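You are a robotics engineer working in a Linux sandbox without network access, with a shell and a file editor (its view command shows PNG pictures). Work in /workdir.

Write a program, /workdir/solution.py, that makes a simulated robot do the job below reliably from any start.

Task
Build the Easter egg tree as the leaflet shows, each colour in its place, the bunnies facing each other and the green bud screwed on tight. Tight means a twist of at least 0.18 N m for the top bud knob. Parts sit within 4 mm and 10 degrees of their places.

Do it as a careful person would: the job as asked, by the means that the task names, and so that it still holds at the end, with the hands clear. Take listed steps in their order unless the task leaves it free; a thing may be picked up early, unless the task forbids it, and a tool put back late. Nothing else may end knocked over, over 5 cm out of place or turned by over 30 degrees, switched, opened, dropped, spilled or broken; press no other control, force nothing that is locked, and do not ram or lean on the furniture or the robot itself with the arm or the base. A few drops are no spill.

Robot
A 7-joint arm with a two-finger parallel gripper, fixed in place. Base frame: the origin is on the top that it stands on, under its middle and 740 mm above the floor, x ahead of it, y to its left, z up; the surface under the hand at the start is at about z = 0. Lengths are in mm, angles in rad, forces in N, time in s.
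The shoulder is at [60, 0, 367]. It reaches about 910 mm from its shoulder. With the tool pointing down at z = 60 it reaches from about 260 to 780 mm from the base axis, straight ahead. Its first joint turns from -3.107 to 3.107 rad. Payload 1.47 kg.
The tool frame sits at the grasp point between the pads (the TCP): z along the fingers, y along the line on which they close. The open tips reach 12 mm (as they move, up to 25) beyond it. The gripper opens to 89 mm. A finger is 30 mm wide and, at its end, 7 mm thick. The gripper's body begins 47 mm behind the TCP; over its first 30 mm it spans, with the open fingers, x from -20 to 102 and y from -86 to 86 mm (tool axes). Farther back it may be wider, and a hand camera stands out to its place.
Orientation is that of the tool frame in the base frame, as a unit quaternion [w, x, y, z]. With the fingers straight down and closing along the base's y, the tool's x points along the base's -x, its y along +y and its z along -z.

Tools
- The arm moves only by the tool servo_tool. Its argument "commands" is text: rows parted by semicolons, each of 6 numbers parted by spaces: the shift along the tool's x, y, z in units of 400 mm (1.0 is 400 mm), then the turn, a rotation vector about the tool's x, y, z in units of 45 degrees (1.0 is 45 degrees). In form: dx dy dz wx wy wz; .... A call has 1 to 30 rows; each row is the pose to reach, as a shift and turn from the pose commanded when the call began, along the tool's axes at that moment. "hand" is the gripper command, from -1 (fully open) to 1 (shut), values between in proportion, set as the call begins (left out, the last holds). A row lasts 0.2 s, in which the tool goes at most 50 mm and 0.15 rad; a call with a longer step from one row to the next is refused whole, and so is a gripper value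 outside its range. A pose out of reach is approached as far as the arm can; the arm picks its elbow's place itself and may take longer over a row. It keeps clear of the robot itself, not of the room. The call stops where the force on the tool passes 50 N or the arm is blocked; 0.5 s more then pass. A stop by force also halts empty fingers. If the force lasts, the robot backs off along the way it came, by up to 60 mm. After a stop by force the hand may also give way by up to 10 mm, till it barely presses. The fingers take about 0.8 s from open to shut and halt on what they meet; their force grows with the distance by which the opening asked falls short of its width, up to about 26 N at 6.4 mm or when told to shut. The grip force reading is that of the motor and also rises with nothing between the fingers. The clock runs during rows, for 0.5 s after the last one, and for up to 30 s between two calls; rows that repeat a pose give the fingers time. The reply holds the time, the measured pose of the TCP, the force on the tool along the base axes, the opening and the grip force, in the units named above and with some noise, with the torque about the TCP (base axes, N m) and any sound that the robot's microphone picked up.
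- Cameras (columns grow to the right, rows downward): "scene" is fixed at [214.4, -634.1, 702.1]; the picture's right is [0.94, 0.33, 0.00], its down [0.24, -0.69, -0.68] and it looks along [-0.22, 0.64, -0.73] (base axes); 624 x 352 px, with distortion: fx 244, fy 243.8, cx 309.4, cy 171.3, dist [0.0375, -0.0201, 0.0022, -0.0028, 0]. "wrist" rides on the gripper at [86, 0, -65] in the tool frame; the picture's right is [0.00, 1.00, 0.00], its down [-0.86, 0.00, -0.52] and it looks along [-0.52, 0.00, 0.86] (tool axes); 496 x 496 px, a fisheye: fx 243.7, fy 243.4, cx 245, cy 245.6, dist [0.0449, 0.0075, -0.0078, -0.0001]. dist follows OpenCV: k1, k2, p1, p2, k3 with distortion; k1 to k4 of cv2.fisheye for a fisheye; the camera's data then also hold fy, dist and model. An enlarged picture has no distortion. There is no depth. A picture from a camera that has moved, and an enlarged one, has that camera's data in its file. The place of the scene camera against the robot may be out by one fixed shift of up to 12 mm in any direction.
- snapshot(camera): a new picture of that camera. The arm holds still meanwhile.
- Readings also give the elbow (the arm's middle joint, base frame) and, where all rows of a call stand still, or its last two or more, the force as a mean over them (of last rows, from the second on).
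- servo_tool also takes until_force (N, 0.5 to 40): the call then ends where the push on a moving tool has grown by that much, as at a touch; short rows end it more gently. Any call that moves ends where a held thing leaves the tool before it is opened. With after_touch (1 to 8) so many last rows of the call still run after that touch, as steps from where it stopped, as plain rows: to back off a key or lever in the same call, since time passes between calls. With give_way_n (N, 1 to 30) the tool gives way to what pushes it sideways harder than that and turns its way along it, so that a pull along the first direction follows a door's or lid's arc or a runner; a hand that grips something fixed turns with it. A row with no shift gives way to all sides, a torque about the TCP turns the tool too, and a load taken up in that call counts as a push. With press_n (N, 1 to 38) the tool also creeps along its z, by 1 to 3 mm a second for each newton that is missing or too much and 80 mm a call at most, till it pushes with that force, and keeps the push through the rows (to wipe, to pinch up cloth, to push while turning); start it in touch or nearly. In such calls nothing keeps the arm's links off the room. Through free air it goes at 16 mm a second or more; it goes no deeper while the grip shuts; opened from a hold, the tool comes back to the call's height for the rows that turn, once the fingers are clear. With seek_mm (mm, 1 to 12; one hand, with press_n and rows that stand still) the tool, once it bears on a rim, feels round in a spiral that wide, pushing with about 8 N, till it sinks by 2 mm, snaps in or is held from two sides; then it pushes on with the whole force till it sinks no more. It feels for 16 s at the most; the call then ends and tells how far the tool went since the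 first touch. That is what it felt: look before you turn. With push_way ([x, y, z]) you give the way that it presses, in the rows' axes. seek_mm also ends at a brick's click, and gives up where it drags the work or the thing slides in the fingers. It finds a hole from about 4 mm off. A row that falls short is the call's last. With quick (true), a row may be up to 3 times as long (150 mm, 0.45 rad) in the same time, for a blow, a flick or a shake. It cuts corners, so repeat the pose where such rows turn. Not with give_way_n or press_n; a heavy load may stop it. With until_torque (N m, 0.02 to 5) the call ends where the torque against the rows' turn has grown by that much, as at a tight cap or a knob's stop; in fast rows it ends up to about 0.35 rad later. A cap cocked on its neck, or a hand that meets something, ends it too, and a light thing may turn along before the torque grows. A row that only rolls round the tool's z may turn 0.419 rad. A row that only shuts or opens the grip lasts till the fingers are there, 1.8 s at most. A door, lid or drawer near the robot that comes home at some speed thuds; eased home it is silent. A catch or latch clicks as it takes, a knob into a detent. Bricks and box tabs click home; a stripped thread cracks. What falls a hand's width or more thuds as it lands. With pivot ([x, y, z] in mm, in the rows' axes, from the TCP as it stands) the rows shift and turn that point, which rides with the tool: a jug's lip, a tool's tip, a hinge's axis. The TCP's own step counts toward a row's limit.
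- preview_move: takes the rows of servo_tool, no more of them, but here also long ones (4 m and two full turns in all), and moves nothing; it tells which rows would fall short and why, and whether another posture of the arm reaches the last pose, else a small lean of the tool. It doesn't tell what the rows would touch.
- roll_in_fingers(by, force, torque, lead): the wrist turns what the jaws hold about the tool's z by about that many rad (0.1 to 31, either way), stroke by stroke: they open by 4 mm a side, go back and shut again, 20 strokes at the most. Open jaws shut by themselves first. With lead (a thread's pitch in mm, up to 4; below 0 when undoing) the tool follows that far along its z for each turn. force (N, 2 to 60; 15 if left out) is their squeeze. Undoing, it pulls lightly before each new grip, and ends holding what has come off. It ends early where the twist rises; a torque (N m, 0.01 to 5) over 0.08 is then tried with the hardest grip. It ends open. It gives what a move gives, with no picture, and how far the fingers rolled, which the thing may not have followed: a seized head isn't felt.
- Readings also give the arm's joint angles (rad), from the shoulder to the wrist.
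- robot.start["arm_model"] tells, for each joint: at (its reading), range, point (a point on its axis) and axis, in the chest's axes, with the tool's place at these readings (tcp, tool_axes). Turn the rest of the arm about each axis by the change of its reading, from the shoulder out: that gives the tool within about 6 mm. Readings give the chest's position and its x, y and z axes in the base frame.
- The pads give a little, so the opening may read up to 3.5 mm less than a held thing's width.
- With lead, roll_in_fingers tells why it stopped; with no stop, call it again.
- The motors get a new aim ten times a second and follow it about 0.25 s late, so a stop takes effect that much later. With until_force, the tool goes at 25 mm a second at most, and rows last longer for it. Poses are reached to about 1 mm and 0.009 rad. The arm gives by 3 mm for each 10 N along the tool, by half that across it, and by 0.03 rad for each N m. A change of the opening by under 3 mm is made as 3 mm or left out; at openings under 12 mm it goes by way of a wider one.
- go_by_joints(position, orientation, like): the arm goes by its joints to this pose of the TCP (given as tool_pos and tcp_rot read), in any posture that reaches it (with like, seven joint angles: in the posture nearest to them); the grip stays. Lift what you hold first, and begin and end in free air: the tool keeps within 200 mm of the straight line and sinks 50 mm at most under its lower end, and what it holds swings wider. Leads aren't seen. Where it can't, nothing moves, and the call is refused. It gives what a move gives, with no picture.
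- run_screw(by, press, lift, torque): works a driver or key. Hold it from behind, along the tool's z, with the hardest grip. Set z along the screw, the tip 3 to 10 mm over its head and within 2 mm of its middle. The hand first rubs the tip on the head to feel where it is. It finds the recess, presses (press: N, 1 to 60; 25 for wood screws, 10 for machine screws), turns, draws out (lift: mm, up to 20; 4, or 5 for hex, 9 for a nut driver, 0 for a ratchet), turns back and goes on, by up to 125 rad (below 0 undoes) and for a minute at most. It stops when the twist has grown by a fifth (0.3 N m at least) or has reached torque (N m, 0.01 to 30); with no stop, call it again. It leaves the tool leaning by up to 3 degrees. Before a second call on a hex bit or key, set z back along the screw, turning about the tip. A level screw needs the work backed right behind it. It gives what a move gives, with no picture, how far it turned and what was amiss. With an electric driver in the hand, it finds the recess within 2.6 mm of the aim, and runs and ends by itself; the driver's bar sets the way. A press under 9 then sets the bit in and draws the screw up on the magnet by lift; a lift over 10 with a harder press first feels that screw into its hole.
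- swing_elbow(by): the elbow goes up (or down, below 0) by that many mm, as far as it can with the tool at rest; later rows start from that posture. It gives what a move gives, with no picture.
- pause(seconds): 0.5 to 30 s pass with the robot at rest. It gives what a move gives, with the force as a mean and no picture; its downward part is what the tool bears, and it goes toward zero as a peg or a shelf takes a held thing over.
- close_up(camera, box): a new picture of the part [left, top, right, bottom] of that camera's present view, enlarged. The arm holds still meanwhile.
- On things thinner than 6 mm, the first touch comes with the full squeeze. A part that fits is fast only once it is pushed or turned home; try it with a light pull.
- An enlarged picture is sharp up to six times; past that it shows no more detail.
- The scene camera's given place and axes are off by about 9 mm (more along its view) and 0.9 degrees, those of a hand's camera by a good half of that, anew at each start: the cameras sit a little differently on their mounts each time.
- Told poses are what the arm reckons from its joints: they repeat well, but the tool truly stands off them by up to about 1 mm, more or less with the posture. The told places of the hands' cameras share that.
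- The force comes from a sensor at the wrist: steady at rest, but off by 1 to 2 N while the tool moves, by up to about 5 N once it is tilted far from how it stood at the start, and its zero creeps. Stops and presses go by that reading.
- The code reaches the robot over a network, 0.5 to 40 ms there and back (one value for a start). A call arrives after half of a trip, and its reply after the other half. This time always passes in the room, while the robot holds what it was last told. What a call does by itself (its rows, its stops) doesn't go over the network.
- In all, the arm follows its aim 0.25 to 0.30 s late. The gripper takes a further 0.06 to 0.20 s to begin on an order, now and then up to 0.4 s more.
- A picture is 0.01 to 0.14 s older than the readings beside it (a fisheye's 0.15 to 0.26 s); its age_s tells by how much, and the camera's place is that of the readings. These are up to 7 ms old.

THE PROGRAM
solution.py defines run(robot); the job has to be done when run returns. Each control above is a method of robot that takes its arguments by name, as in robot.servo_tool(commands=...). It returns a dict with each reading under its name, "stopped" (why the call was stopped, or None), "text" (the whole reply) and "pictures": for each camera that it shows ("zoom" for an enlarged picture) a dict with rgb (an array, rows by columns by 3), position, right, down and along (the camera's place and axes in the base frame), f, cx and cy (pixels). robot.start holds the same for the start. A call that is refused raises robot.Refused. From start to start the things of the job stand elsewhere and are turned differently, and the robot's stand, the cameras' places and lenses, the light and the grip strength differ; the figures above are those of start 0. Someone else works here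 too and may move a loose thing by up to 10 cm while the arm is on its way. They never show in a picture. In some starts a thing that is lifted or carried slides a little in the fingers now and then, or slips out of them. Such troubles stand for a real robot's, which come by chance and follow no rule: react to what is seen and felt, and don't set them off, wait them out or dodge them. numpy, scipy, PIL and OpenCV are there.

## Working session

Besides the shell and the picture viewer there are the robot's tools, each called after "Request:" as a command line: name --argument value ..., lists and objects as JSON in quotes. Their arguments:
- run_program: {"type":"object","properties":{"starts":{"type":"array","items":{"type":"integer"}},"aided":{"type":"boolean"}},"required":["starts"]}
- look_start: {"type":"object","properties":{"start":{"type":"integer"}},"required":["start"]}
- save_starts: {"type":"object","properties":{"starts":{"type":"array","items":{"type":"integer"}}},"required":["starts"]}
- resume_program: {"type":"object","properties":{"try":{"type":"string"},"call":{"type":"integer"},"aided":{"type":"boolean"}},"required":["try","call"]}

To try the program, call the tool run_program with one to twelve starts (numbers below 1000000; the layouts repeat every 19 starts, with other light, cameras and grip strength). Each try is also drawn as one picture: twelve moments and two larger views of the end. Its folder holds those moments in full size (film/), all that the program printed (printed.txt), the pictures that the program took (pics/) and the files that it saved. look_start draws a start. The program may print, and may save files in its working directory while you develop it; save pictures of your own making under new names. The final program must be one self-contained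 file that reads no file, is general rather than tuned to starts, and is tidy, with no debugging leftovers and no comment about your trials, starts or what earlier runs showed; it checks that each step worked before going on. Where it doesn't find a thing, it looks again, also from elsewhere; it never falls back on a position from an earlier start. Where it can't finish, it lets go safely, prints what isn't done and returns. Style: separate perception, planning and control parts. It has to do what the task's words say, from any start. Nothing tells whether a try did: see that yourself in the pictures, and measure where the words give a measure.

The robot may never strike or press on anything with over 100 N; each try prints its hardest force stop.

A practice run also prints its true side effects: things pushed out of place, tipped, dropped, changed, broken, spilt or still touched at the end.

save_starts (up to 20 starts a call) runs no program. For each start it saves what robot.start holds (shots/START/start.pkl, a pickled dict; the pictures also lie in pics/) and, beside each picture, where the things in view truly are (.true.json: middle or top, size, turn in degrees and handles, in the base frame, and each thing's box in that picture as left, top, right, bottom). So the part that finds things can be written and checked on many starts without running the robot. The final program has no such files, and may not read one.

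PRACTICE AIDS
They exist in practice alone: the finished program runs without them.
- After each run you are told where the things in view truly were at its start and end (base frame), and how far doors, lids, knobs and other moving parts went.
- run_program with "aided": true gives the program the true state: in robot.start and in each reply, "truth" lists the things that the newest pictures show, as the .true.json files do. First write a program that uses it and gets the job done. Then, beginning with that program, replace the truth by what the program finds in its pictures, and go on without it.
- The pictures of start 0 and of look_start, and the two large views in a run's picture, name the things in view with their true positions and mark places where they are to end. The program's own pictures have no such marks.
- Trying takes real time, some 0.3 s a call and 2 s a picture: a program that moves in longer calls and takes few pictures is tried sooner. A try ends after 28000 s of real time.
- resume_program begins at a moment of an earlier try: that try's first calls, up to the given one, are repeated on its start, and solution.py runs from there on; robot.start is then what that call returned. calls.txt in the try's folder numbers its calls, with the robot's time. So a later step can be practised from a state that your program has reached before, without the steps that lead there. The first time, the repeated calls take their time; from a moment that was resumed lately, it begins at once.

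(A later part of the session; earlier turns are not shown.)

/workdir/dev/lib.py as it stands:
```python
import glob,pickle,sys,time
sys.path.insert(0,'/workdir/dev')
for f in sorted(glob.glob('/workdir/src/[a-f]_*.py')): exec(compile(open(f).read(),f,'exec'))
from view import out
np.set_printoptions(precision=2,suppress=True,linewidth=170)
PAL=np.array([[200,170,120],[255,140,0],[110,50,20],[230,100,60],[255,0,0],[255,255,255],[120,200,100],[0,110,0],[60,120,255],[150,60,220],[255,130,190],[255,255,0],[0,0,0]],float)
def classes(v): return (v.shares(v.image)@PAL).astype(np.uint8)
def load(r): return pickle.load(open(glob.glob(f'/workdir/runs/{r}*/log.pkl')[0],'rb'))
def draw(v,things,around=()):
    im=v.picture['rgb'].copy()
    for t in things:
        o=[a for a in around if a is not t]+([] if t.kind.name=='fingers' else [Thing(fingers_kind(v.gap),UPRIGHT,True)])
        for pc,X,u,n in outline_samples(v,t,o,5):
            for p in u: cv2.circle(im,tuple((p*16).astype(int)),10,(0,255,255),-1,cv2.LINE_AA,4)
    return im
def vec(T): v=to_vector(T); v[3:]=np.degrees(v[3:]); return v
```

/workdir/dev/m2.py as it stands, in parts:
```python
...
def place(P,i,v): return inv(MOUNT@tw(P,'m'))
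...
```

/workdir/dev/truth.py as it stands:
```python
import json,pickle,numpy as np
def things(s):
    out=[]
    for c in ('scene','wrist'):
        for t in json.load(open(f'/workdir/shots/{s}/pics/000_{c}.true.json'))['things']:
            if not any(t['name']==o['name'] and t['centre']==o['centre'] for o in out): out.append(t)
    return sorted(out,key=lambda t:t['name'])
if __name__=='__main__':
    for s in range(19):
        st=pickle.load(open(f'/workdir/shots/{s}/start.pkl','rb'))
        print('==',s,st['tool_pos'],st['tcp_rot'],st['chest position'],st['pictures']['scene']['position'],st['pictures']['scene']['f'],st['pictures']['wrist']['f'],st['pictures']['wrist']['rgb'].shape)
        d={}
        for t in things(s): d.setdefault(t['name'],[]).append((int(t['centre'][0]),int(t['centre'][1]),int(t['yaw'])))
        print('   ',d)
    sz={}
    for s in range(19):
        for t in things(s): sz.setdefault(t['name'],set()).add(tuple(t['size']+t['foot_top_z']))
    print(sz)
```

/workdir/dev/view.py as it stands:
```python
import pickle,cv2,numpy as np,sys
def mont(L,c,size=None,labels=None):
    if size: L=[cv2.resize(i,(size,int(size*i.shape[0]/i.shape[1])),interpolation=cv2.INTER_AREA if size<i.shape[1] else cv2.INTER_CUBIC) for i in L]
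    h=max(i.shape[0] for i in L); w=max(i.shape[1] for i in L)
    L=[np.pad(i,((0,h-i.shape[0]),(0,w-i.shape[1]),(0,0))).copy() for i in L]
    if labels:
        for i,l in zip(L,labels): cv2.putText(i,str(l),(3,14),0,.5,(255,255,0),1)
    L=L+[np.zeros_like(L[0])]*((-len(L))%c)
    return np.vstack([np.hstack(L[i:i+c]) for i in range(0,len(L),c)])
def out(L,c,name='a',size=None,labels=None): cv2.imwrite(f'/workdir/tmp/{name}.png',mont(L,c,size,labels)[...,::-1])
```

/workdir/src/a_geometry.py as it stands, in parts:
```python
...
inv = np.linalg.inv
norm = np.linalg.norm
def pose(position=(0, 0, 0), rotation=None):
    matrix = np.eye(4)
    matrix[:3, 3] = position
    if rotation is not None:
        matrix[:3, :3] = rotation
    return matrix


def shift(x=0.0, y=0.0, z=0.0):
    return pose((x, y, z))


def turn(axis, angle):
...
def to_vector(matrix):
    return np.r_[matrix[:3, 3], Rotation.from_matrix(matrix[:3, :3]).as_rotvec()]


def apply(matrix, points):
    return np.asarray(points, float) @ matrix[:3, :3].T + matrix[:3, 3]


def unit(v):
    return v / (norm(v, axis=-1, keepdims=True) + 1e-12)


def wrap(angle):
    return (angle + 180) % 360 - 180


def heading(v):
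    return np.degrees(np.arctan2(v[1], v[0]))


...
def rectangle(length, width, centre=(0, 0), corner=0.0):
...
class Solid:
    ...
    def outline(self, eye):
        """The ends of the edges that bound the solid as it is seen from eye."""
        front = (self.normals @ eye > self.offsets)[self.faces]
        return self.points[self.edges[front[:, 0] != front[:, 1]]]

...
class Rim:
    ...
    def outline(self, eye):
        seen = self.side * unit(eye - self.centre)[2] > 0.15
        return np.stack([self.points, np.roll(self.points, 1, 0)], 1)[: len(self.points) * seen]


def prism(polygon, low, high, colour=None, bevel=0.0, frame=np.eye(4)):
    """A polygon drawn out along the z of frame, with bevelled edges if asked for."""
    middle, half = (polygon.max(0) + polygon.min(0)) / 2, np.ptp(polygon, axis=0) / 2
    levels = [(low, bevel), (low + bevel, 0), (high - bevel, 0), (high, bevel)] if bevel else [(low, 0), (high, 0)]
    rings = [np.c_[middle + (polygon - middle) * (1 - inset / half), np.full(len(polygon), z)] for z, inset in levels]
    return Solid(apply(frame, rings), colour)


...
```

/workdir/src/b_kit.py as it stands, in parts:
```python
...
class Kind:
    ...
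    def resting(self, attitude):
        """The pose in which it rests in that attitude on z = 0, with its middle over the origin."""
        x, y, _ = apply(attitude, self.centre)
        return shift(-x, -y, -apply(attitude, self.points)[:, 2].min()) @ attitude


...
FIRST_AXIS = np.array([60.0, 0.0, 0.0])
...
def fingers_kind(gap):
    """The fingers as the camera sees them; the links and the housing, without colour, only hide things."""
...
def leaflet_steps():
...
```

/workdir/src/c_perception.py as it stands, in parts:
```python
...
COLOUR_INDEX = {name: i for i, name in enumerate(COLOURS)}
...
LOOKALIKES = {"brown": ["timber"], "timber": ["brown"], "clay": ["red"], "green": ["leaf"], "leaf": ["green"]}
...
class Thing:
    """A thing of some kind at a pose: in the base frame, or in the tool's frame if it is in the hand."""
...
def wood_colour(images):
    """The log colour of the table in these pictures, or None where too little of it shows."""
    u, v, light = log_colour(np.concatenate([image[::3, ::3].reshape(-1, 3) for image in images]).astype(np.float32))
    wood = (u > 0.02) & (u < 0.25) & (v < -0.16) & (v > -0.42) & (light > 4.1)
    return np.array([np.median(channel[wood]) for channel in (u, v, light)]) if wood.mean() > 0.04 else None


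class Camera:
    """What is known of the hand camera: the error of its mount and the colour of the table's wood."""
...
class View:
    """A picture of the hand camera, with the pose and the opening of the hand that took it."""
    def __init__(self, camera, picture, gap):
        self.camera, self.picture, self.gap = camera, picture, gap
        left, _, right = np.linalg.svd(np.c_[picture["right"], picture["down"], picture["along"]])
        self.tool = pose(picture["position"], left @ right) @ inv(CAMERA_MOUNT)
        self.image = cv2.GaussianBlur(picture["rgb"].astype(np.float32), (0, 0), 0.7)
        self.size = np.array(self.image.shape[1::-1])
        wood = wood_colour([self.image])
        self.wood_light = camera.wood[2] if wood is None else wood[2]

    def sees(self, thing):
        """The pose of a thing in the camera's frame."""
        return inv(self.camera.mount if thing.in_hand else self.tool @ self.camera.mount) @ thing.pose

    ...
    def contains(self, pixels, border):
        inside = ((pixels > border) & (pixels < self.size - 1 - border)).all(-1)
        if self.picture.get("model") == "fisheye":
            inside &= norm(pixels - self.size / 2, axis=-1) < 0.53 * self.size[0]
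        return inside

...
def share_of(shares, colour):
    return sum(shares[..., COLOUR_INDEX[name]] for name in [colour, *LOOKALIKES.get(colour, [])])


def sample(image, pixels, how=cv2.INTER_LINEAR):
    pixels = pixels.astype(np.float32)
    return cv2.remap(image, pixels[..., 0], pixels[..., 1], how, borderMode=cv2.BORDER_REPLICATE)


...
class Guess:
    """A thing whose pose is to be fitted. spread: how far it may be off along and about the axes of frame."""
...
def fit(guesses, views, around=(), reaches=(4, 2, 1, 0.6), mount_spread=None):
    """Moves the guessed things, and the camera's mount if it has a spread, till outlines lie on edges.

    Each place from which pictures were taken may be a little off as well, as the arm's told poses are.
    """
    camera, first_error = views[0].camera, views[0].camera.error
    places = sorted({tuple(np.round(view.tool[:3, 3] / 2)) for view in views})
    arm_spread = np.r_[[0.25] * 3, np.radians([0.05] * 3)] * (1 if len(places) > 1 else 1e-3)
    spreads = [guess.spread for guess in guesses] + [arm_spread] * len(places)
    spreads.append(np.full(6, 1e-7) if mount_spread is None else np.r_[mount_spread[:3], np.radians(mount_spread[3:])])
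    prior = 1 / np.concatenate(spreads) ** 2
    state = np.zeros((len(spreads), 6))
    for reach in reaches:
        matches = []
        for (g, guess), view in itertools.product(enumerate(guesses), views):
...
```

View /workdir/tmp/a.png

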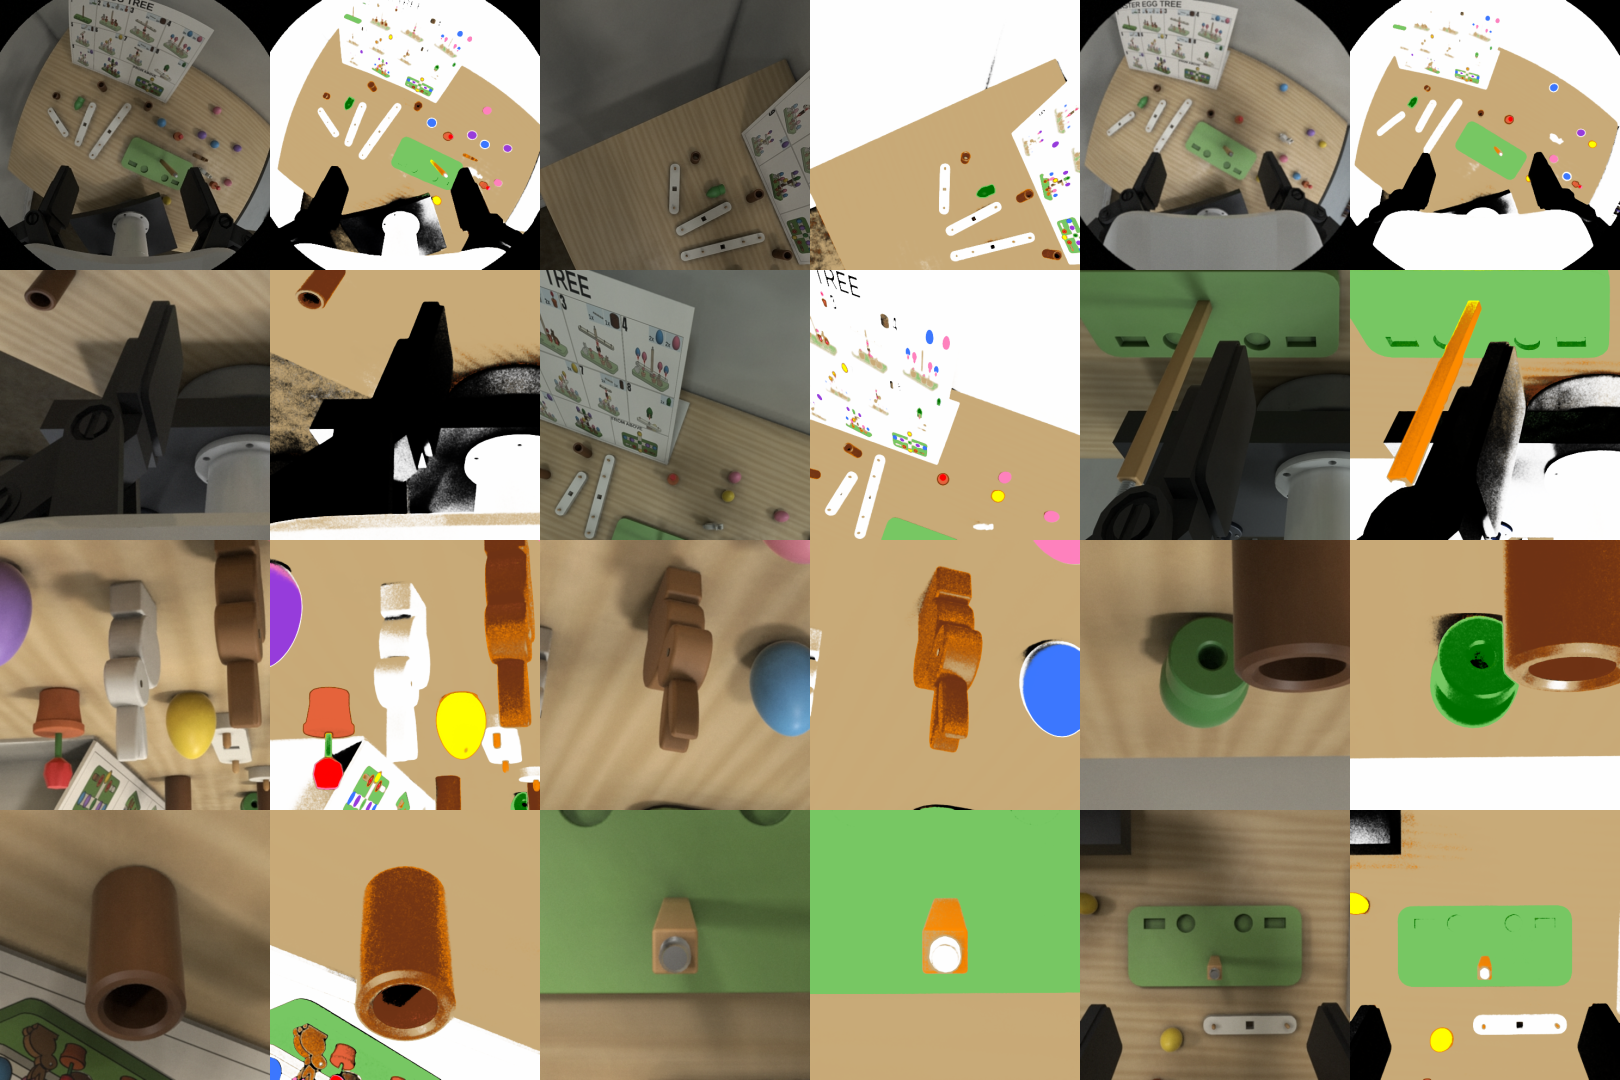

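```bash
cd /workdir && cat >> src/c_perception.py <<'E'


# ---- Finding things by their silhouettes --------------------------------------------------------


def paint(canvas, pixels, value):
    """Fills the convex hull of the pixels."""
    hull = cv2.convexHull(np.clip(pixels, -3000, 3000).astype(np.float32))
    cv2.fillConvexPoly(canvas, np.round(hull * 16).astype(np.int32), value, cv2.LINE_8, 4)


def ground_grid(centre, cells, cell):
    """Points on a level square that reaches so many cells each way from centre; rows run along y."""
    y, x = np.mgrid[-cells:cells + 1, -cells:cells + 1] * cell
    return np.dstack([x, y, 0 * x]) + centre


class Evidence:
    """The colours in a view, less the pixels that things already known account for."""

    def __init__(self, view, known=()):
        self.view = view
        self.camera = view.tool @ view.camera.mount
        self.shares = view.shares(view.image).astype(np.float16)
        pixels = np.dstack(np.meshgrid(*map(np.arange, view.size)))
        self.telling = view.contains(pixels, 1).astype(np.float32)
        self.cover(Thing(fingers_kind(view.gap), UPRIGHT, True), 5)
        for thing in known:
            self.cover(thing)

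    def cover(self, thing, grow=2, only=None):
        frame, mask = self.view.sees(thing), np.zeros(self.telling.shape, np.uint8)
        for solid in thing.kind.solids:
            if only is None or solid.colour in only:
                ends = apply(frame, solid.outline(inv(frame)[:3, 3]))
                points = np.linspace(ends[:, 0], ends[:, 1], 12).reshape(-1, 3)
                if (points[:, 2] > 3).any():
                    paint(mask, self.view.pixels(points[points[:, 2] > 3]), 1)
        self.telling[cv2.dilate(mask, np.ones((2 * grow + 1,) * 2, np.uint8)) > 0] = 0

    def share(self, colour):
        return share_of(self.shares, colour).astype(np.float32)

    def verdict(self, colour):
        """Per pixel: 1 where the colour shows, -1 where the bare table does, a little less than 0 elsewhere."""
        return 1.4 * self.share(colour) - 0.4 - 0.6 * self.shares[..., COLOUR_INDEX["wood"]]

    def at(self, image, points):
        """The image's values at points of the base frame, and whether they tell anything there."""
        local = apply(inv(self.camera), points)
        pixels = self.view.pixels(local)
        telling = sample(self.telling, pixels) * self.view.contains(pixels, 1) * (local[..., 2] > 10)
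        return sample(image, pixels) * telling, telling.astype(np.float32)

    def sharpness(self, point):
        """Pixels for each mm at a point of the base frame; 0 where the view tells nothing near it."""
        patch = ground_grid(point, 2, 10)
        pixels = self.view.pixels(apply(inv(self.camera), patch))
        area = abs(np.linalg.det([pixels[2, 3] - pixels[2, 2], pixels[3, 2] - pixels[2, 2]]))
        return np.sqrt(area) / 10 * self.at(self.telling, patch)[1].mean()


def overhead_map(evidence, colour, grid):
    """The share of a colour at the points of a grid, as the mean of all views."""
    shares, weights = np.sum([each.at(each.share(colour), grid) for each in evidence], 0)
    return shares / np.maximum(weights, 0.9)


@dataclass(eq=False)
class Match:
    """A pose at which a kind explains so many square mm of colour, a share fill of its silhouette."""

    kind: Kind
    pose: np.ndarray
    area: float
    fill: float


def matches(evidence, kind, site, radius, cell):
    """The best place within radius of site for each attitude and turn of a kind, the best of all first."""
    site = np.asarray(site, float)
    ranked = sorted(((each.sharpness(site + [0, 0, 10]), i) for i, each in enumerate(evidence)), reverse=True)
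    chosen = [(evidence[i], sharpness) for sharpness, i in ranked[:6] if sharpness > 0.05]
    if not chosen:
        return []
    colours = [kind.colour, *LOOKALIKES.get(kind.colour, [])]
    solids = [solid for solid in kind.solids if solid.colour in colours]
    play = int(np.ceil(radius / cell))
    half = int((kind.radius + min(np.ptp(np.vstack([s.points for s in solids])[:, 2]), 90) + 8) / cell)
    grid = ground_grid(site, half + play, cell)
    patches = [each.at(each.verdict(kind.colour), grid) for each, _ in chosen]
    weights = np.array([sharpness for _, sharpness in chosen]) / sum(sharpness for _, sharpness in chosen)

    def attempt(attitude, angle):
        rest = pose(site) @ turn("z", angle) @ kind.resting(attitude)
        clouds = [apply(rest, solid.points) - site for solid in solids]
        score, shadows = 0, []
        for (each, _), (verdict, _), weight in zip(chosen, patches, weights):
            eye, shadow = each.camera[:3, 3] - site, np.zeros((2 * half + 1,) * 2, np.float32)
            for cloud in clouds:
                stretch = eye[2] / np.maximum(eye[2] - cloud[:, 2:], 5)
                paint(shadow, (eye[:2] + (cloud[:, :2] - eye[:2]) * stretch) / cell + half, 1)
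            x, y, w, h = cv2.boundingRect(shadow.astype(np.uint8))
            if w:
                window = verdict[y:y + h + 2 * play, x:x + w + 2 * play].astype(np.float32)
                score = score + weight * cv2.matchTemplate(window, shadow[y:y + h, x:x + w], cv2.TM_CCORR)
            shadows.append(shadow)
        row, col = np.unravel_index(np.argmax(score), (2 * play + 1,) * 2)
        seen = sum(weight * (shadow * telling[row:row + 2 * half + 1, col:col + 2 * half + 1]).sum()
                   for shadow, (_, telling), weight in zip(shadows, patches, weights))
        return Match(kind, shift((col - play) * cell, (row - play) * cell) @ rest,
                     np.max(score) * cell**2, np.max(score) / max(seen, 1))

    step = 7.5 if kind.radius > 60 else 20
    found = []
    for attitude in [UPRIGHT, *kind.lying]:
        angles = np.arange(0, kind.period if attitude is UPRIGHT else 360, step) if attitude is not UPRIGHT or kind.period else [0]
        tried = {angle: attempt(attitude, angle) for angle in angles}
        best = max(tried, key=lambda angle: tried[angle].area)
        for centre in {best, (best + 180) % 360} & set(tried):
            finer = [attempt(attitude, centre + k * step / 3) for k in (-1, 1) if len(tried) > 1]
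            found.append(max([tried[centre], *finer], key=lambda match: match.area))
    return sorted(found, key=lambda match: -match.area)


def blobs(evidence, colour, inside, height):
    """The centres and radii of the patches of a colour on the table, the largest first."""
    grid = ground_grid((300, 0, height), 230, 4)
    mask = (overhead_map(evidence, colour, grid) > 0.45) & inside(grid)
    count, labels, stats, _ = cv2.connectedComponentsWithStats(mask.astype(np.uint8))
    order = [i for i in np.argsort(-stats[:, cv2.CC_STAT_AREA]) if i and stats[i, cv2.CC_STAT_AREA] >= 8]
    return [cv2.minEnclosingCircle(grid[labels == i][:, :2].astype(np.float32)) for i in order[:10]]


@dataclass(eq=False)
class Table:
    frame: np.ndarray
    half: np.ndarray

    def margin(self, points):
        """How far inside the table's edge the points are."""
        return (self.half - abs(apply(inv(self.frame), points)[..., :2])).min(-1)


def find_table(evidence):
    grid = ground_grid((300, 0, 0), 200, 6)
    lit = [each.view.image.mean(2) > 0.55 * np.exp(each.view.wood_light) for each in evidence]
    wood, weights = np.sum([each.at(each.share("wood") * mask, grid) for each, mask in zip(evidence, lit)], 0)
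    mask = cv2.morphologyEx((wood > 0.5 * weights.clip(1)).astype(np.uint8), cv2.MORPH_OPEN, np.ones((9, 9), np.uint8))
    count, labels, stats, _ = cv2.connectedComponentsWithStats(mask)
    large = [i for i in range(1, count) if stats[i, cv2.CC_STAT_AREA] > 1500]
    if not large:
        return None
    centre, size, angle = cv2.minAreaRect(grid[np.isin(labels, large)][:, :2].astype(np.float32))
    return Table(shift(*centre) @ turn("z", angle), np.array(size) / 2)


def find_large(evidence, kind, table):
    """The stand or the leaflet, roughly: the best match on the largest patches of its colour."""
    found = [match for centre, radius in blobs(evidence, kind.colour, lambda p: table.margin(p) > 10, 10)[:2]
             if radius > 50 for match in matches(evidence, kind, (*centre, 0), 90, 4)[:1]]
    best = max(found, key=lambda match: match.area, default=None)
    if best is None or best.fill < 0.4:
        return None
    return Thing(kind, matches(evidence, kind, (*best.pose[:2, 3], 0), 20, 3)[0].pose)


def find_parts(evidence, kinds, table, floor):
    """Loose parts of the listed kinds: again and again the match that explains most. floor: the height at a place."""
    found = []
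    for colour in dict.fromkeys(kind.colour for kind in sorted(kinds, key=lambda kind: -kind.radius)):
        wanted, tried = [kind for kind in kinds if kind.colour == colour], {}
        while wanted:
            options = []
            for centre, radius in blobs(evidence, colour, lambda p: table.margin(p) > 8, 16)[:2 * len(wanted) + 2]:
                for kind in set(wanted):
                    key = (kind, *np.round([*centre, radius]))
                    if key not in tried and radius > 0.3 * kind.radius:
                        play = 15 + max(0, radius - 0.8 * kind.radius) + max(0, kind.radius - radius) * 0.6
                        cell = 2.5 if max(play, kind.radius) > 60 else 1.5
                        tried[key] = matches(evidence, kind, (*centre, floor(centre)), play, cell)[:1]
                    options += [match for match in tried.get(key, []) if match.fill > 0.4 and match.area > 150]
            if not options:
                break
            best = max(options, key=lambda match: match.area)
            found.append(Thing(best.kind, best.pose))
            wanted.remove(best.kind)
            for each in evidence:
                each.cover(found[-1], 1)
            tried = {key: value for key, value in tried.items()
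                     if norm(np.array(key[1:3]) - found[-1].centre[:2]) > key[3] + best.kind.radius}
    return found
E
cat > dev/t_det.py <<'E'
exec(open('/workdir/dev/lib.py').read())
from truth import things as truth
ims=[]
for r in sys.argv[1:]:
    s=int(r.split('start')[1])%19; L=load(r); cam=Camera(); S=[l for l in L if l['tag'] in('survey','out')]; cam.wood=wood_colour([l['pic']['rgb'] for l in S]); t0=time.time()
    V=[View(cam,l['pic'],l['gap']) for l in S]; F=[View(cam,l['pic'],l['gap']) for l in L if l['tag']=='finger']
    base=Thing(ROBOT_BASE,UPRIGHT); E=[Evidence(v,[base]) for v in V]
    tb=find_table(E); print(r,'table',tb.frame[:2,3],heading(tb.frame[:2,0]),tb.half*2,time.time()-t0)
    st=find_large(E,STAND,tb); lf=find_large(E,LEAFLET,tb); print('stand',vec(st.pose),'leaf',vec(lf.pose),time.time()-t0)
    opts=[]
    for a in (0,180):
        g=Guess(Thing(STAND,st.pose@turn('z',a)),[8,8,1,.1,.1,3]); cam.error=np.eye(4)
        fit([g],V,[base],(12,8,5,3,2),[6,6,6,.5,.5,.5]); opts.append((g.support,g.thing,cam.error))
    print([round(o[0],2) for o in opts]); _,st,cam.error=max(opts,key=lambda o:o[0]); print(vec(st.pose),vec(cam.error),time.time()-t0)
    G=[Guess(Thing(fingers_kind(v.gap),UPRIGHT,True),[.1,.1,.1,.05,.05,.05],views=[v]) for v in F]+[Guess(st,[8,8,1,.1,.1,3],views=V)]
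    fit(G,V+F,[base],(8,5,3,2,1,.6),[6,6,6,.5,.5,.5]); print(np.array([g.support for g in G]),vec(st.pose),vec(cam.error),time.time()-t0)
    E=[Evidence(v,[base,lf,st]) for v in V]
    P=find_parts(E,[x.kind for x in leaflet_steps()],tb,lambda c:0); T=truth(s); print(len(P),time.time()-t0)
    o=[]
    for p in P:
        t=min(T,key=lambda t:norm(np.array(t['centre'][:2])-p.centre[:2])); d=p.centre[:2]-t['centre'][:2]
        o.append(p.kind.name[:9]+('' if p.upright else '(L)')+(' %.0f,%.0f'%tuple(d)+(' y%.0f'%((heading(p.pose[:2,0])-t['yaw']+90)%p.kind.period-90) if p.kind.period else '') if norm(d)<20 else ''))
    print('; '.join(o))
    ims+=[draw(V[i],P+[st,lf],P+[st,base,lf]) for i in (4,7)]+[draw(F[3],[G[3].thing])]
out(ims,3,'a')
E
python dev/t_det.py 010_start17 011_start1
```

```text
010_start17 table [291. 123.] 0.0 [ 834. 1242.] 3.302591562271118
stand [227.48 124.     0.     0.     0.    90.  ] leaf [602.93 384.99   0.44   0.     0.   -85.  ] 5.471619129180908
[np.float64(0.54), np.float64(0.91)]
[231.24 123.81   0.22   0.03  -0.03 -90.01] [ 1.49 -2.01  8.37 -0.05 -0.18 -0.14] 6.221179246902466
[0.68 0.89 0.32 0.77 0.57 0.6  0.89] [231.67 123.18  -1.75  -0.03  -0.09 -90.18] [ 0.28 -4.17 11.97 -0.32  0.06  0.04] 6.917410612106323
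18 24.419756650924683
long bran; medium br; short bra; white bun; long slee 5,1; long slee 5,-1; brown bun; tulip; tulip; bud(L); pink egg 3,-3; pink egg 2,-4; blue egg 1,-2; blue egg 0,-3; yellow eg 3,-3; yellow eg 1,-2; purple eg 1,-4; purple eg -1,-1
011_start1 table [ 289.48 -113.47] 45.5787239074707 [1226.7   830.32] 3.3968682289123535
stand [ 289. -116.    0.   -0.   -0. -140.] leaf [759.19 -89.9    0.44   0.     0.    67.5 ] 5.567596912384033
[np.float64(0.95), np.float64(0.6)]
[ 279.21 -114.73   -0.23    0.07    0.12 -140.56] [ 0.59  7.27 -7.51  0.06  0.21 -0.08] 6.270209312438965
[0.75 0.92 0.65 0.73 0.7  0.74 0.94] [ 278.32 -116.22   -1.07    0.1     0.21 -141.02] [ 0.29  7.05 -6.52  0.02  0.49  0.38] 6.878955602645874
17 26.299951314926147
long bran; medium br; short bra; white bun(L); brown bun; short sle 4,-1; tulip 2,0; tulip; bud(L); pink egg 0,-2; pink egg 0,-1; blue egg 2,0; blue egg 1,-0; yellow eg 2,0; yellow eg 1,-2; purple eg 1,-0; purple eg
```

View /workdir/tmp/a.png

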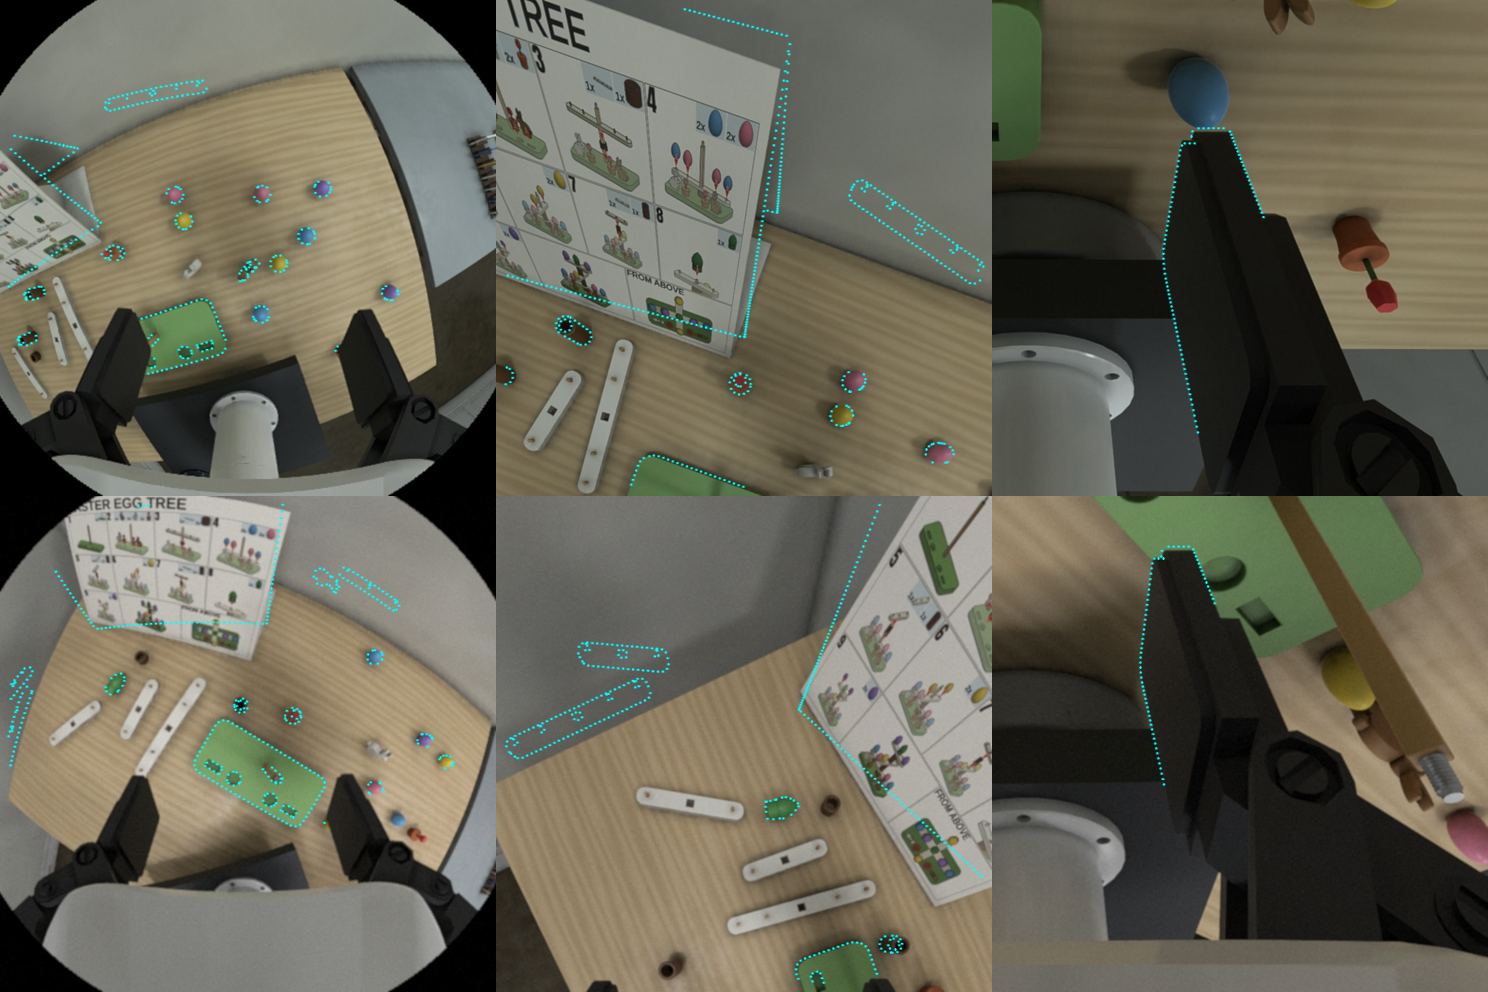

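```bash
cd /workdir && python - <<'E'
import re
p='src/c_perception.py'; s=open(p).read()
a=s.index('class Evidence:'); b=s.index('@dataclass(eq=False)\nclass Match:')
s=s[:a]+'''class Evidence:
    """The colours in a view, less the pixels that lie beyond the table or that known things account for."""

    def __init__(self, view, known=(), table=None):
        self.view = view
        self.camera = view.tool @ view.camera.mount
        self.shares = view.shares(view.image).astype(np.float16)
        self.colour, self.colour_share, self.plan_pixels = None, None, None
        pixels = np.dstack(np.meshgrid(*map(np.arange, view.size)))
        self.telling = view.contains(pixels, 1).astype(np.float32)
        if table:
            edge = rectangle(*(2 * table.half - 24))
            self.telling *= self.silhouette([prism(edge, -0.1, 0)], view.sees(Thing(None, table.frame)))
        self.cover(Thing(fingers_kind(view.gap), UPRIGHT, True), 5)
        for thing in known:
            self.cover(thing)

    def silhouette(self, solids, frame):
        mask = np.zeros(self.telling.shape, np.uint8)
        for solid in solids:
            ends = apply(frame, solid.outline(inv(frame)[:3, 3]))
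            points = np.linspace(ends[:, 0], ends[:, 1], 2 + int(solid.radius / 6)).reshape(-1, 3)
            points[:, 2] = points[:, 2].clip(min=3)
            if (points[:, 2] > 3).any():
                paint(mask, self.view.pixels(points), 1)
        return mask

    def cover(self, thing, grow=2):
        mask = self.silhouette(thing.kind.solids, self.view.sees(thing))
        self.telling[cv2.dilate(mask, np.ones((2 * grow + 1,) * 2, np.uint8)) > 0] = 0

    def share(self, colour):
        """How likely each pixel is to show a thing of that colour; the bore of a brown sleeve looks dark."""
        if colour != self.colour:
            self.colour, self.colour_share = colour, share_of(self.shares, colour).astype(np.float32)
            if colour == "brown":
                self.colour_share += self.shares[..., COLOUR_INDEX["dark"]]
        return self.colour_share

    def verdict(self, colour):
        """Per pixel: 1 where the colour shows, -0.8 where the bare table does, -0.4 elsewhere."""
        return 1.4 * self.share(colour) - 0.4 - 0.4 * self.shares[..., COLOUR_INDEX["wood"]]

    def pixels(self, points):
        local = apply(inv(self.camera), points)
        return np.where(local[..., 2:] > 10, self.view.pixels(local), -9).astype(np.float32)

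    def read(self, image, pixels):
        """The image's values at the pixels, and whether they tell anything."""
        telling = sample(self.telling, pixels)
        return sample(image, pixels) * telling, telling

    def sharpness(self, point):
        """Pixels for each mm at a point of the base frame; 0 where the view tells nothing near it."""
        pixels = self.pixels(ground_grid(point, 2, 10))
        telling = sample(self.telling, pixels)
        if not telling[1:4, 1:4].any() or pixels.min() == -9:
            return 0.0
        area = abs(np.linalg.det([pixels[2, 3] - pixels[2, 2], pixels[3, 2] - pixels[2, 2]]))
        return np.sqrt(area) / 10 * telling.mean()


PLAN = ground_grid((300, 0, 14), 230, 4)


def overhead_map(evidence, colour):
    """The share of a colour over the whole workplace, just above the table, as the mean of all views."""
    shares = weights = 0
    for each in evidence:
        if each.plan_pixels is None:
            each.plan_pixels = each.pixels(PLAN)
        share, telling = each.read(each.share(colour), each.plan_pixels)
        weight = (each.view.picture["f"] / 250) ** 2
        shares, weights = shares + weight * share, weights + weight * telling
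    return shares / np.maximum(weights, 0.9)


'''+s[b:]
s=s.replace('patches = [each.at(each.verdict(kind.colour), grid) for each, _ in chosen]','patches = [each.read(each.verdict(kind.colour), each.pixels(grid)) for each, _ in chosen]')
s=s.replace('weights = np.array([sharpness for _, sharpness in chosen]) / sum(sharpness for _, sharpness in chosen)','weights = np.array([sharpness for _, sharpness in chosen]) ** 2\n    weights /= weights.sum()')
a=s.index('def blobs('); b=s.index('@dataclass(eq=False)\nclass Table:')
s=s[:a]+'''def blobs(evidence, colour):
    """The centres and radii of the patches of a colour on the table, the largest first."""
    _, labels, stats, _ = cv2.connectedComponentsWithStats((overhead_map(evidence, colour) > 0.4).astype(np.uint8))
    order = [i for i in np.argsort(-stats[:, cv2.CC_STAT_AREA]) if i and stats[i, cv2.CC_STAT_AREA] >= 8]
    return [cv2.minEnclosingCircle(PLAN[labels == i][:, :2].astype(np.float32)) for i in order[:12]]


'''+s[b:]
a=s.index('def find_table('); b=s.index('def find_parts(')
s=s[:a]+'''def find_table(evidence):
    """The rectangle round the well-lit wood."""
    grid, wood, weights = ground_grid((300, 0, 0), 200, 6), 0, 0
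    for each in evidence:
        lit = each.view.image.mean(2) > 0.55 * np.exp(each.view.wood_light)
        share, telling = each.read(each.share("wood") * lit, each.pixels(grid))
        wood, weights = wood + share, weights + telling
    mask = cv2.morphologyEx((wood > 0.7 * weights.clip(1)).astype(np.uint8), cv2.MORPH_OPEN, np.ones((9, 9), np.uint8))
    count, labels, stats, _ = cv2.connectedComponentsWithStats(mask)
    points = grid[np.isin(labels, [i for i in range(1, count) if stats[i, cv2.CC_STAT_AREA] > 1500])]
    if not len(points):
        return None
    angle = cv2.minAreaRect(points[:, :2].astype(np.float32))[2]
    bounds = {a: np.percentile(apply(turn("z", -a), points)[:, :2], [0.5, 99.5], axis=0)
              for a in angle + np.arange(-4, 4.1, 0.5)}
    angle = min(bounds, key=lambda a: np.ptp(bounds[a], axis=0).prod())
    return Table(turn("z", angle) @ shift(*bounds[angle].mean(0)), np.ptp(bounds[angle], axis=0) / 2 + 4)


def find_large(evidence, kind):
    """The stand or the leaflet, roughly: the best match on the largest patches of its colour."""
    found = [match for centre, radius in blobs(evidence, kind.colour)[:2] if radius > 50
             for match in matches(evidence, kind, (*centre, 0), 100, 5)[:1]]
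    best = max(found, key=lambda match: match.area, default=None)
    if best is None or best.fill < 0.3:
        return None
    return Thing(kind, matches(evidence, kind, (*best.pose[:2, 3], 0), 20, 3)[0].pose)


'''+s[b:]
s=s.replace('def find_parts(evidence, kinds, table, floor):','def find_parts(evidence, kinds, floor):').replace('blobs(evidence, colour, lambda p: table.margin(p) > 8, 16)[:2 * len(wanted) + 2]','blobs(evidence, colour)[:2 * len(wanted) + 2]')
s=s.replace('tuple(np.round(view.tool[:3, 3] / 2))','view.place')
s=s.replace('''        self.image = cv2.Gauss''','''        self.place = tuple(np.round(np.asarray(picture["position"]) / 2))
        self.image = cv2.Gauss''')
s=s.replace('''        angles = np.arange(0, kind.period if attitude is UPRIGHT else 360, step) if attitude is not UPRIGHT or kind.period else [0]
        tried = {angle: attempt(attitude, angle) for angle in angles}
''','''        period = (kind.period or step) if attitude is UPRIGHT else 360
        tried = {angle: attempt(attitude, angle) for angle in np.arange(0, period, step)}
''')
open(p,'w').write(s)
p='dev/t_det.py'; s=open(p).read()
s=s.replace("st=find_large(E,STAND,tb); lf=find_large(E,LEAFLET,tb);","E=[Evidence(v,[base],tb) for v in V]; st=find_large(E,STAND); lf=find_large(E,LEAFLET);")
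s=s.replace("[.1,.1,.1,.05,.05,.05]","[.6,.1,.6,.2,.3,.2]")
s=s.replace("E=[Evidence(v,[base,lf,st]) for v in V]","tb=find_table([Evidence(v,[base]) for v in V]); print(tb.frame[:2,3],heading(tb.frame[:2,0]),tb.half*2,tb.half-abs(apply(inv(tb.frame),[60,0,0])[:2]),tb.half+abs(apply(inv(tb.frame),[60,0,0])[:2])); g=Guess(lf,[15,15,.5,.1,.1,4]); fit([g],V,[base,st],(20,10,5,3)); print('leaf',vec(lf.pose),g.support); E=[Evidence(v,[base,lf,st],tb) for v in V]").replace(",tb,lambda c:0",",lambda c:0")
s=s.replace("ims+=[draw(V[i],P+[st,lf],P+[st,base,lf]) for i in (4,7)]+[draw(F[3],[G[3].thing])]","ims+=[draw(V[i],P+[st,lf],P+[st,base,lf]) for i in (5,7)]").replace("out(ims,3,'a')","out(ims,4,'a',400)")
open(p,'w').write(s)
E
python dev/t_det.py 010_start17 011_start1 011_start4 011_start12 | grep -v "^\[np\|^stand\|table"
```

```text
[231.21 123.75   0.23   0.02  -0.03 -89.98] [ 1.78 -1.83  8.61 -0.04 -0.21 -0.13] 8.390351057052612
[0.75 0.89 0.32 0.77 0.55 0.6  0.89] [231.02 124.01  -1.33  -0.03  -0.07 -89.88] [ 0.36 -3.85 11.58 -0.29 -0.12 -0.21] 9.059127569198608
[291. 120.] 90.0 [1220.  818.] [490. 178.] [730. 640.]
leaf [581.87 390.38   1.25   0.     0.16 -90.01] 0.521891418563923
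19 21.912222623825073
long bran 4,3 y1; medium br; short bra -4,2 y0; white bun; long slee 2,2; long slee 3,0; brown bun; short sle(L) 2,0; tulip; tulip; bud(L); pink egg 2,-2; pink egg 4,-1; blue egg 2,-1; blue egg 2,-2; yellow eg 2,-1; yellow eg 2,-1; purple eg 2,-1; purple eg 1,-0
[ 278.84 -114.68   -0.22    0.06    0.1  -140.64] [ 0.36  6.74 -6.96 -0.04  0.27 -0.05] 8.163830518722534
[0.73 0.9  0.62 0.71 0.79 0.83 0.95] [ 278.14 -115.9    -0.79    0.09    0.19 -140.99] [ 0.31  6.66 -6.14 -0.07  0.47  0.32] 8.74281120300293
[ 287.14 -115.61] 46.5 [1222.   809.2] [538.51 160.26] [683.49 648.94]
leaf [ 720.7   -78.2     1.1     0.09    0.1  -127.99] 0.5464895635673624
17 21.10850238800049
long bran 2,0 y0; medium br 2,4 y0; short bra; white bun(L) 2,11 y258; long slee 1,1; brown bun; tulip 2,2; tulip; bud(L); pink egg 2,-0; pink egg 0,-1; blue egg 1,1; blue egg 1,-1; yellow eg 2,0; yellow eg 1,-2; purple eg 1,-0; purple eg
[ 212.2  -164.17    0.16    0.01    0.02 -135.41] [ 4.79  0.69  5.59 -0.    0.43 -0.33] 7.6284425258636475
[0.7  0.81 0.49 0.72 0.71 0.58 0.97] [ 213.23 -163.41   -2.04   -0.06    0.06 -135.1 ] [ 1.89 -2.82 10.05 -0.4   0.54 -0.63] 8.22347378730774
[ 252. -156.] 45.0 [1221.4  814.1] [585.24 160.98] [636.15 653.12]
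leaf [ 645.42 -192.47    0.86    0.01    0.12 -135.08] 0.573170731707317
19 20.82488226890564
long bran 1,-0 y0; medium br; short bra 10,-8 y-0; white bun(L); long slee 1,-0; long slee 0,-2; brown bun; short sle 2,-1; tulip; tulip; bud(L); pink egg 0,-3; pink egg -2,-1; blue egg -2,-2; blue egg 0,-2; yellow eg 0,-1; yellow eg -2,-2; purple eg -2,-2; purple eg -1,-2
[249.78  41.63  -0.21  -0.05  -0.02  87.19] [ 2.95 -0.83 -6.46  0.33 -0.08 -0.16] 7.685637474060059
[0.75 0.91 0.62 0.58 0.31 0.64 0.9 ] [249.81  41.63  -0.81  -0.06  -0.01  87.19] [ 3.55 -1.41 -5.44  0.25 -0.14 -0.15] 8.255303859710693
[285.  21.] 90.0 [1215.2  818. ] [586.6 184. ] [628.6 634. ]
leaf [572.1  235.24  -0.2   -0.06   0.04 -86.55] 0.521680216802168
19 19.988072872161865
long bran -1,0 y-1; medium br -2,3 y0; short bra; white bun(L) -6,-6 y81; long slee -1,3; brown bun; long slee -0,0; short sle -0,1; tulip; tulip; bud(L); pink egg 0,1; pink egg 1,-1; blue egg 1,-1; blue egg -0,-1; yellow eg 2,0; yellow eg 0,-0; purple eg 1,-1; purple eg 0,-1
```

```bash
cd /workdir && cat > src/d_planning.py <<'E'


# ======================================================================================
# Planning
# ======================================================================================

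# ---- The arm ------------------------------------------------------------------------------------

DOWN = pose(rotation=np.diag([1.0, -1.0, -1.0]))
SHOULDER = np.array([60.0, 0.0, 367.0])
UPPER_ARM, FOREARM, WRIST_TO_TOOL = np.array([[52.5, 0, 293], [-77.5, 0, 342.5], [-76, 0, 247]])
JOINT_LIMITS = np.array([[-3.05, -2.02, -3.05, -0.05, -3.05, -1.65, -3.05], [3.05, 2.05, 3.05, 3.15, 3.05, 3.1, 3.05]])


def from_polar(polar):
    """The tool's pose for (azimuth, radius, height, spin, tilt, roll) about the arm's first axis.

    With no spin the camera is on the far side of the hand; with a tilt above 0 it is raised.
    """
    azimuth, radius, height, spin, tilt, roll = polar
    return (pose(FIRST_AXIS) @ turn("z", azimuth) @ shift(radius, 0, height)
            @ turn("z", spin) @ DOWN @ turn("y", tilt) @ turn("x", roll))


def to_polar(tool):
    offset = tool[:3, 3] - FIRST_AXIS
    azimuth = heading(offset)
    spin, tilt, roll = Rotation.from_matrix((DOWN @ turn("z", -azimuth) @ tool)[:3, :3]).as_euler("ZYX", degrees=True)
    return np.array([azimuth, norm(offset[:2]), offset[2], -spin, tilt, roll])


def polar_line(start, end, step, angle_step):
    """Poses evenly spaced from one polar place to another, without the first."""
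    probe = [from_polar(polar) for polar in np.linspace(start, end, 7)]
    moves = np.array([to_vector(inv(a) @ b) for a, b in zip(probe, probe[1:])])
    count = 6 * max(norm(moves[:, :3], axis=1).max() / step, np.degrees(norm(moves[:, 3:], axis=1).max()) / angle_step)
    return [from_polar(polar) for polar in np.linspace(start, end, int(count) + 2)[1:]]


def joint_turns(axis, angles):
    return Rotation.from_rotvec(np.multiply.outer(angles, np.eye(3)[axis])).as_matrix()


def postures(tool):
    """Joint angles (rad) that put the tool there, for a range of angles of the last joint."""
    last = np.linspace(-3, 3, 61)
    wrist = tool[:3, :3] @ np.diag([-1.0, -1.0, 1.0]) @ joint_turns(2, -last)
    reach = tool[:3, 3] - wrist @ WRIST_TO_TOOL - SHOULDER
    line, upper, fore = unit(reach), norm(UPPER_ARM), norm(FOREARM)
    bend = ((reach * reach).sum(1) - upper**2 - fore**2) / (2 * upper * fore)
    elbow = np.arccos(bend.clip(-1, 1)) + np.arctan2(*UPPER_ARM[::2]) - np.arctan2(*FOREARM[::2])
    span = UPPER_ARM + joint_turns(1, elbow) @ FOREARM
    lean = np.arctan2(span[:, 0], span[:, 2])
    along = (line * wrist[:, :, 1]).sum(1)
    across = wrist[:, :, 1] - along[:, None] * line
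    swivel = -along / np.tan(elbow - lean) / (norm(across, axis=1) + 1e-9)
    found = []
    for side in (1, -1):
        out = (swivel[:, None] * unit(across)
               + side * np.sqrt((1 - swivel**2).clip(0))[:, None] * np.cross(line, unit(across)))
        arm = np.stack([out, np.cross(line, out), line], -1) @ joint_turns(1, -lean)
        rest = (arm @ joint_turns(1, elbow)).transpose(0, 2, 1) @ wrist
        for sign in (1, -1):
            joints = np.c_[np.arctan2(sign * arm[:, 1, 2], sign * arm[:, 0, 2]), sign * np.arccos(arm[:, 2, 2].clip(-1, 1)),
                           np.arctan2(sign * arm[:, 2, 1], -sign * arm[:, 2, 0]), elbow,
                           np.arctan2(-rest[:, 0, 1], rest[:, 1, 1]), np.arctan2(-rest[:, 2, 0], rest[:, 2, 2]), last]
            found.append(joints[(abs(bend) < 1) & (abs(swivel) < 1)])
    joints = np.vstack(found)
    return joints[((joints > JOINT_LIMITS[0]) & (joints < JOINT_LIMITS[1])).all(1)]
E
cat > dev/oracle_test.py <<'E'
import pickle,time
def rows(T,poses): return ';'.join(' '.join('%.6f'%v for v in to_vector(inv(T)@P)/([400]*3+[np.pi/4]*3)) for P in poses)
def tool(r): w,x,y,z=r['tcp_rot']; return pose(r['tool_pos'],Rotation.from_quat([x,y,z,w]).as_matrix())
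def run(robot):
    r=robot.start; c=to_polar(tool(r)); g=-np.degrees(r['joint angles'][6]); c[3]=g+wrap(c[3]-g)
    P=polar_line(c,np.r_[c[:2],400,c[3:]],40,8)+polar_line(np.r_[c[:2],400,c[3:]],[20,330,400,0,0,0],40,7)
    for i in range(0,len(P),20): r=robot.servo_tool(commands=rows(tool(r),P[i:i+20]))
    T=tool(r); c=to_polar(T); log=[]; t0=time.time()
    cases=[(R,z,s,t) for R in (140,165,190,220,260) for z in (60,200) for s in (0,45,90,135,165) for t in (-40,-20,0,20,40)]
    cases+=[(R,25,s,t) for R in (660,710,760) for s in (0,90,130,160) for t in (-40,0,20,40)]
    for R,z,s,t in cases:
        way=[c,[20,330,300,s,t,0],[20,R,z+60,s,t,0],[20,R,z,s,t,0]]
        P=[p for a,b in zip(way,way[1:]) for p in polar_line(np.array(a,float),np.array(b,float),120,30)]
        a=robot.preview_move(commands=rows(T,P)); log.append(((R,z,s,t),len(P),a.get('would fall short'),a['text']))
    print(time.time()-t0); pickle.dump(log,open('log.pkl','wb'))
E
cat src/a_geometry.py src/b_kit.py src/d_planning.py dev/oracle_test.py > solution.py; python -c "exec(open('solution.py').read()); print(postures(from_polar([20,300,50,30,10,0])).shape)"
```

```text
(134, 7)
```

Request:
run_program --starts '[8]'

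```text
start 8: the program ran to its end; ended at 9 s after 300 calls; force stops 0; side effects: none; picture: runs/012_start8/film.png
truly, at the start (base frame, mm): tree stand middle [257.0, 323.0, 97.0], turned -90.0 degrees; short trunk sleeve middle [131.0, 621.0, 11.0], turned 82.0 degrees; long branch middle [247.0, 549.0, 12.0], turned -2.0 degrees; painted egg middle [338.0, -39.0, 21.0], turned -2.0 degrees; painted egg middle [349.0, -181.0, 21.0], turned 81.0 degrees; painted egg middle [283.0, -31.0, 21.0], turned 151.0 degrees; painted egg middle [299.0, 48.0, 21.0], turned 27.0 degrees; long trunk sleeve middle [352.0, 628.0, 25.0], turned -77.0 degrees; medium branch middle [142.0, 767.0, 12.0], turned -89.0 degrees; painted egg middle [191.0, 126.0, 21.0], turned -137.0 degrees; painted egg middle [399.0, 256.0, 21.0], turned -59.0 degrees; long trunk sleeve middle [448.0, 584.0, 25.0], turned -17.0 degrees; short branch middle [380.0, 377.0, 12.0], turned -90.0 degrees; painted egg middle [457.0, 44.0, 21.0], turned -152.0 degrees; painted egg middle [222.0, -70.0, 21.0], turned 38.0 degrees; wooden bunny middle [405.0, 82.0, 38.0], turned -86.0 degrees
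truly, at the end (base frame, mm): tree stand middle [257.0, 323.0, 97.0], turned -90.0 degrees; short trunk sleeve middle [131.0, 621.0, 11.0], turned 82.0 degrees; long branch middle [247.0, 549.0, 12.0], turned -2.0 degrees; painted egg middle [338.0, -39.0, 21.0], turned -2.0 degrees; painted egg middle [349.0, -181.0, 21.0], turned 81.0 degrees; painted egg middle [283.0, -31.0, 21.0], turned 151.0 degrees; painted egg middle [299.0, 48.0, 21.0], turned 27.0 degrees; long trunk sleeve middle [352.0, 628.0, 25.0], turned -77.0 degrees; medium branch middle [142.0, 767.0, 12.0], turned -89.0 degrees; painted egg middle [191.0, 126.0, 21.0], turned -137.0 degrees; painted egg middle [399.0, 256.0, 21.0], turned -59.0 degrees; long trunk sleeve middle [448.0, 584.0, 25.0], turned -17.0 degrees; short branch middle [380.0, 377.0, 12.0], turned -90.0 degrees; painted egg middle [457.0, 44.0, 21.0], turned -152.0 degrees; painted egg middle [222.0, -70.0, 21.0], turned 38.0 degrees; wooden bunny middle [405.0, 82.0, 38.0], turned -86.0 degrees
37.243436098098755
```

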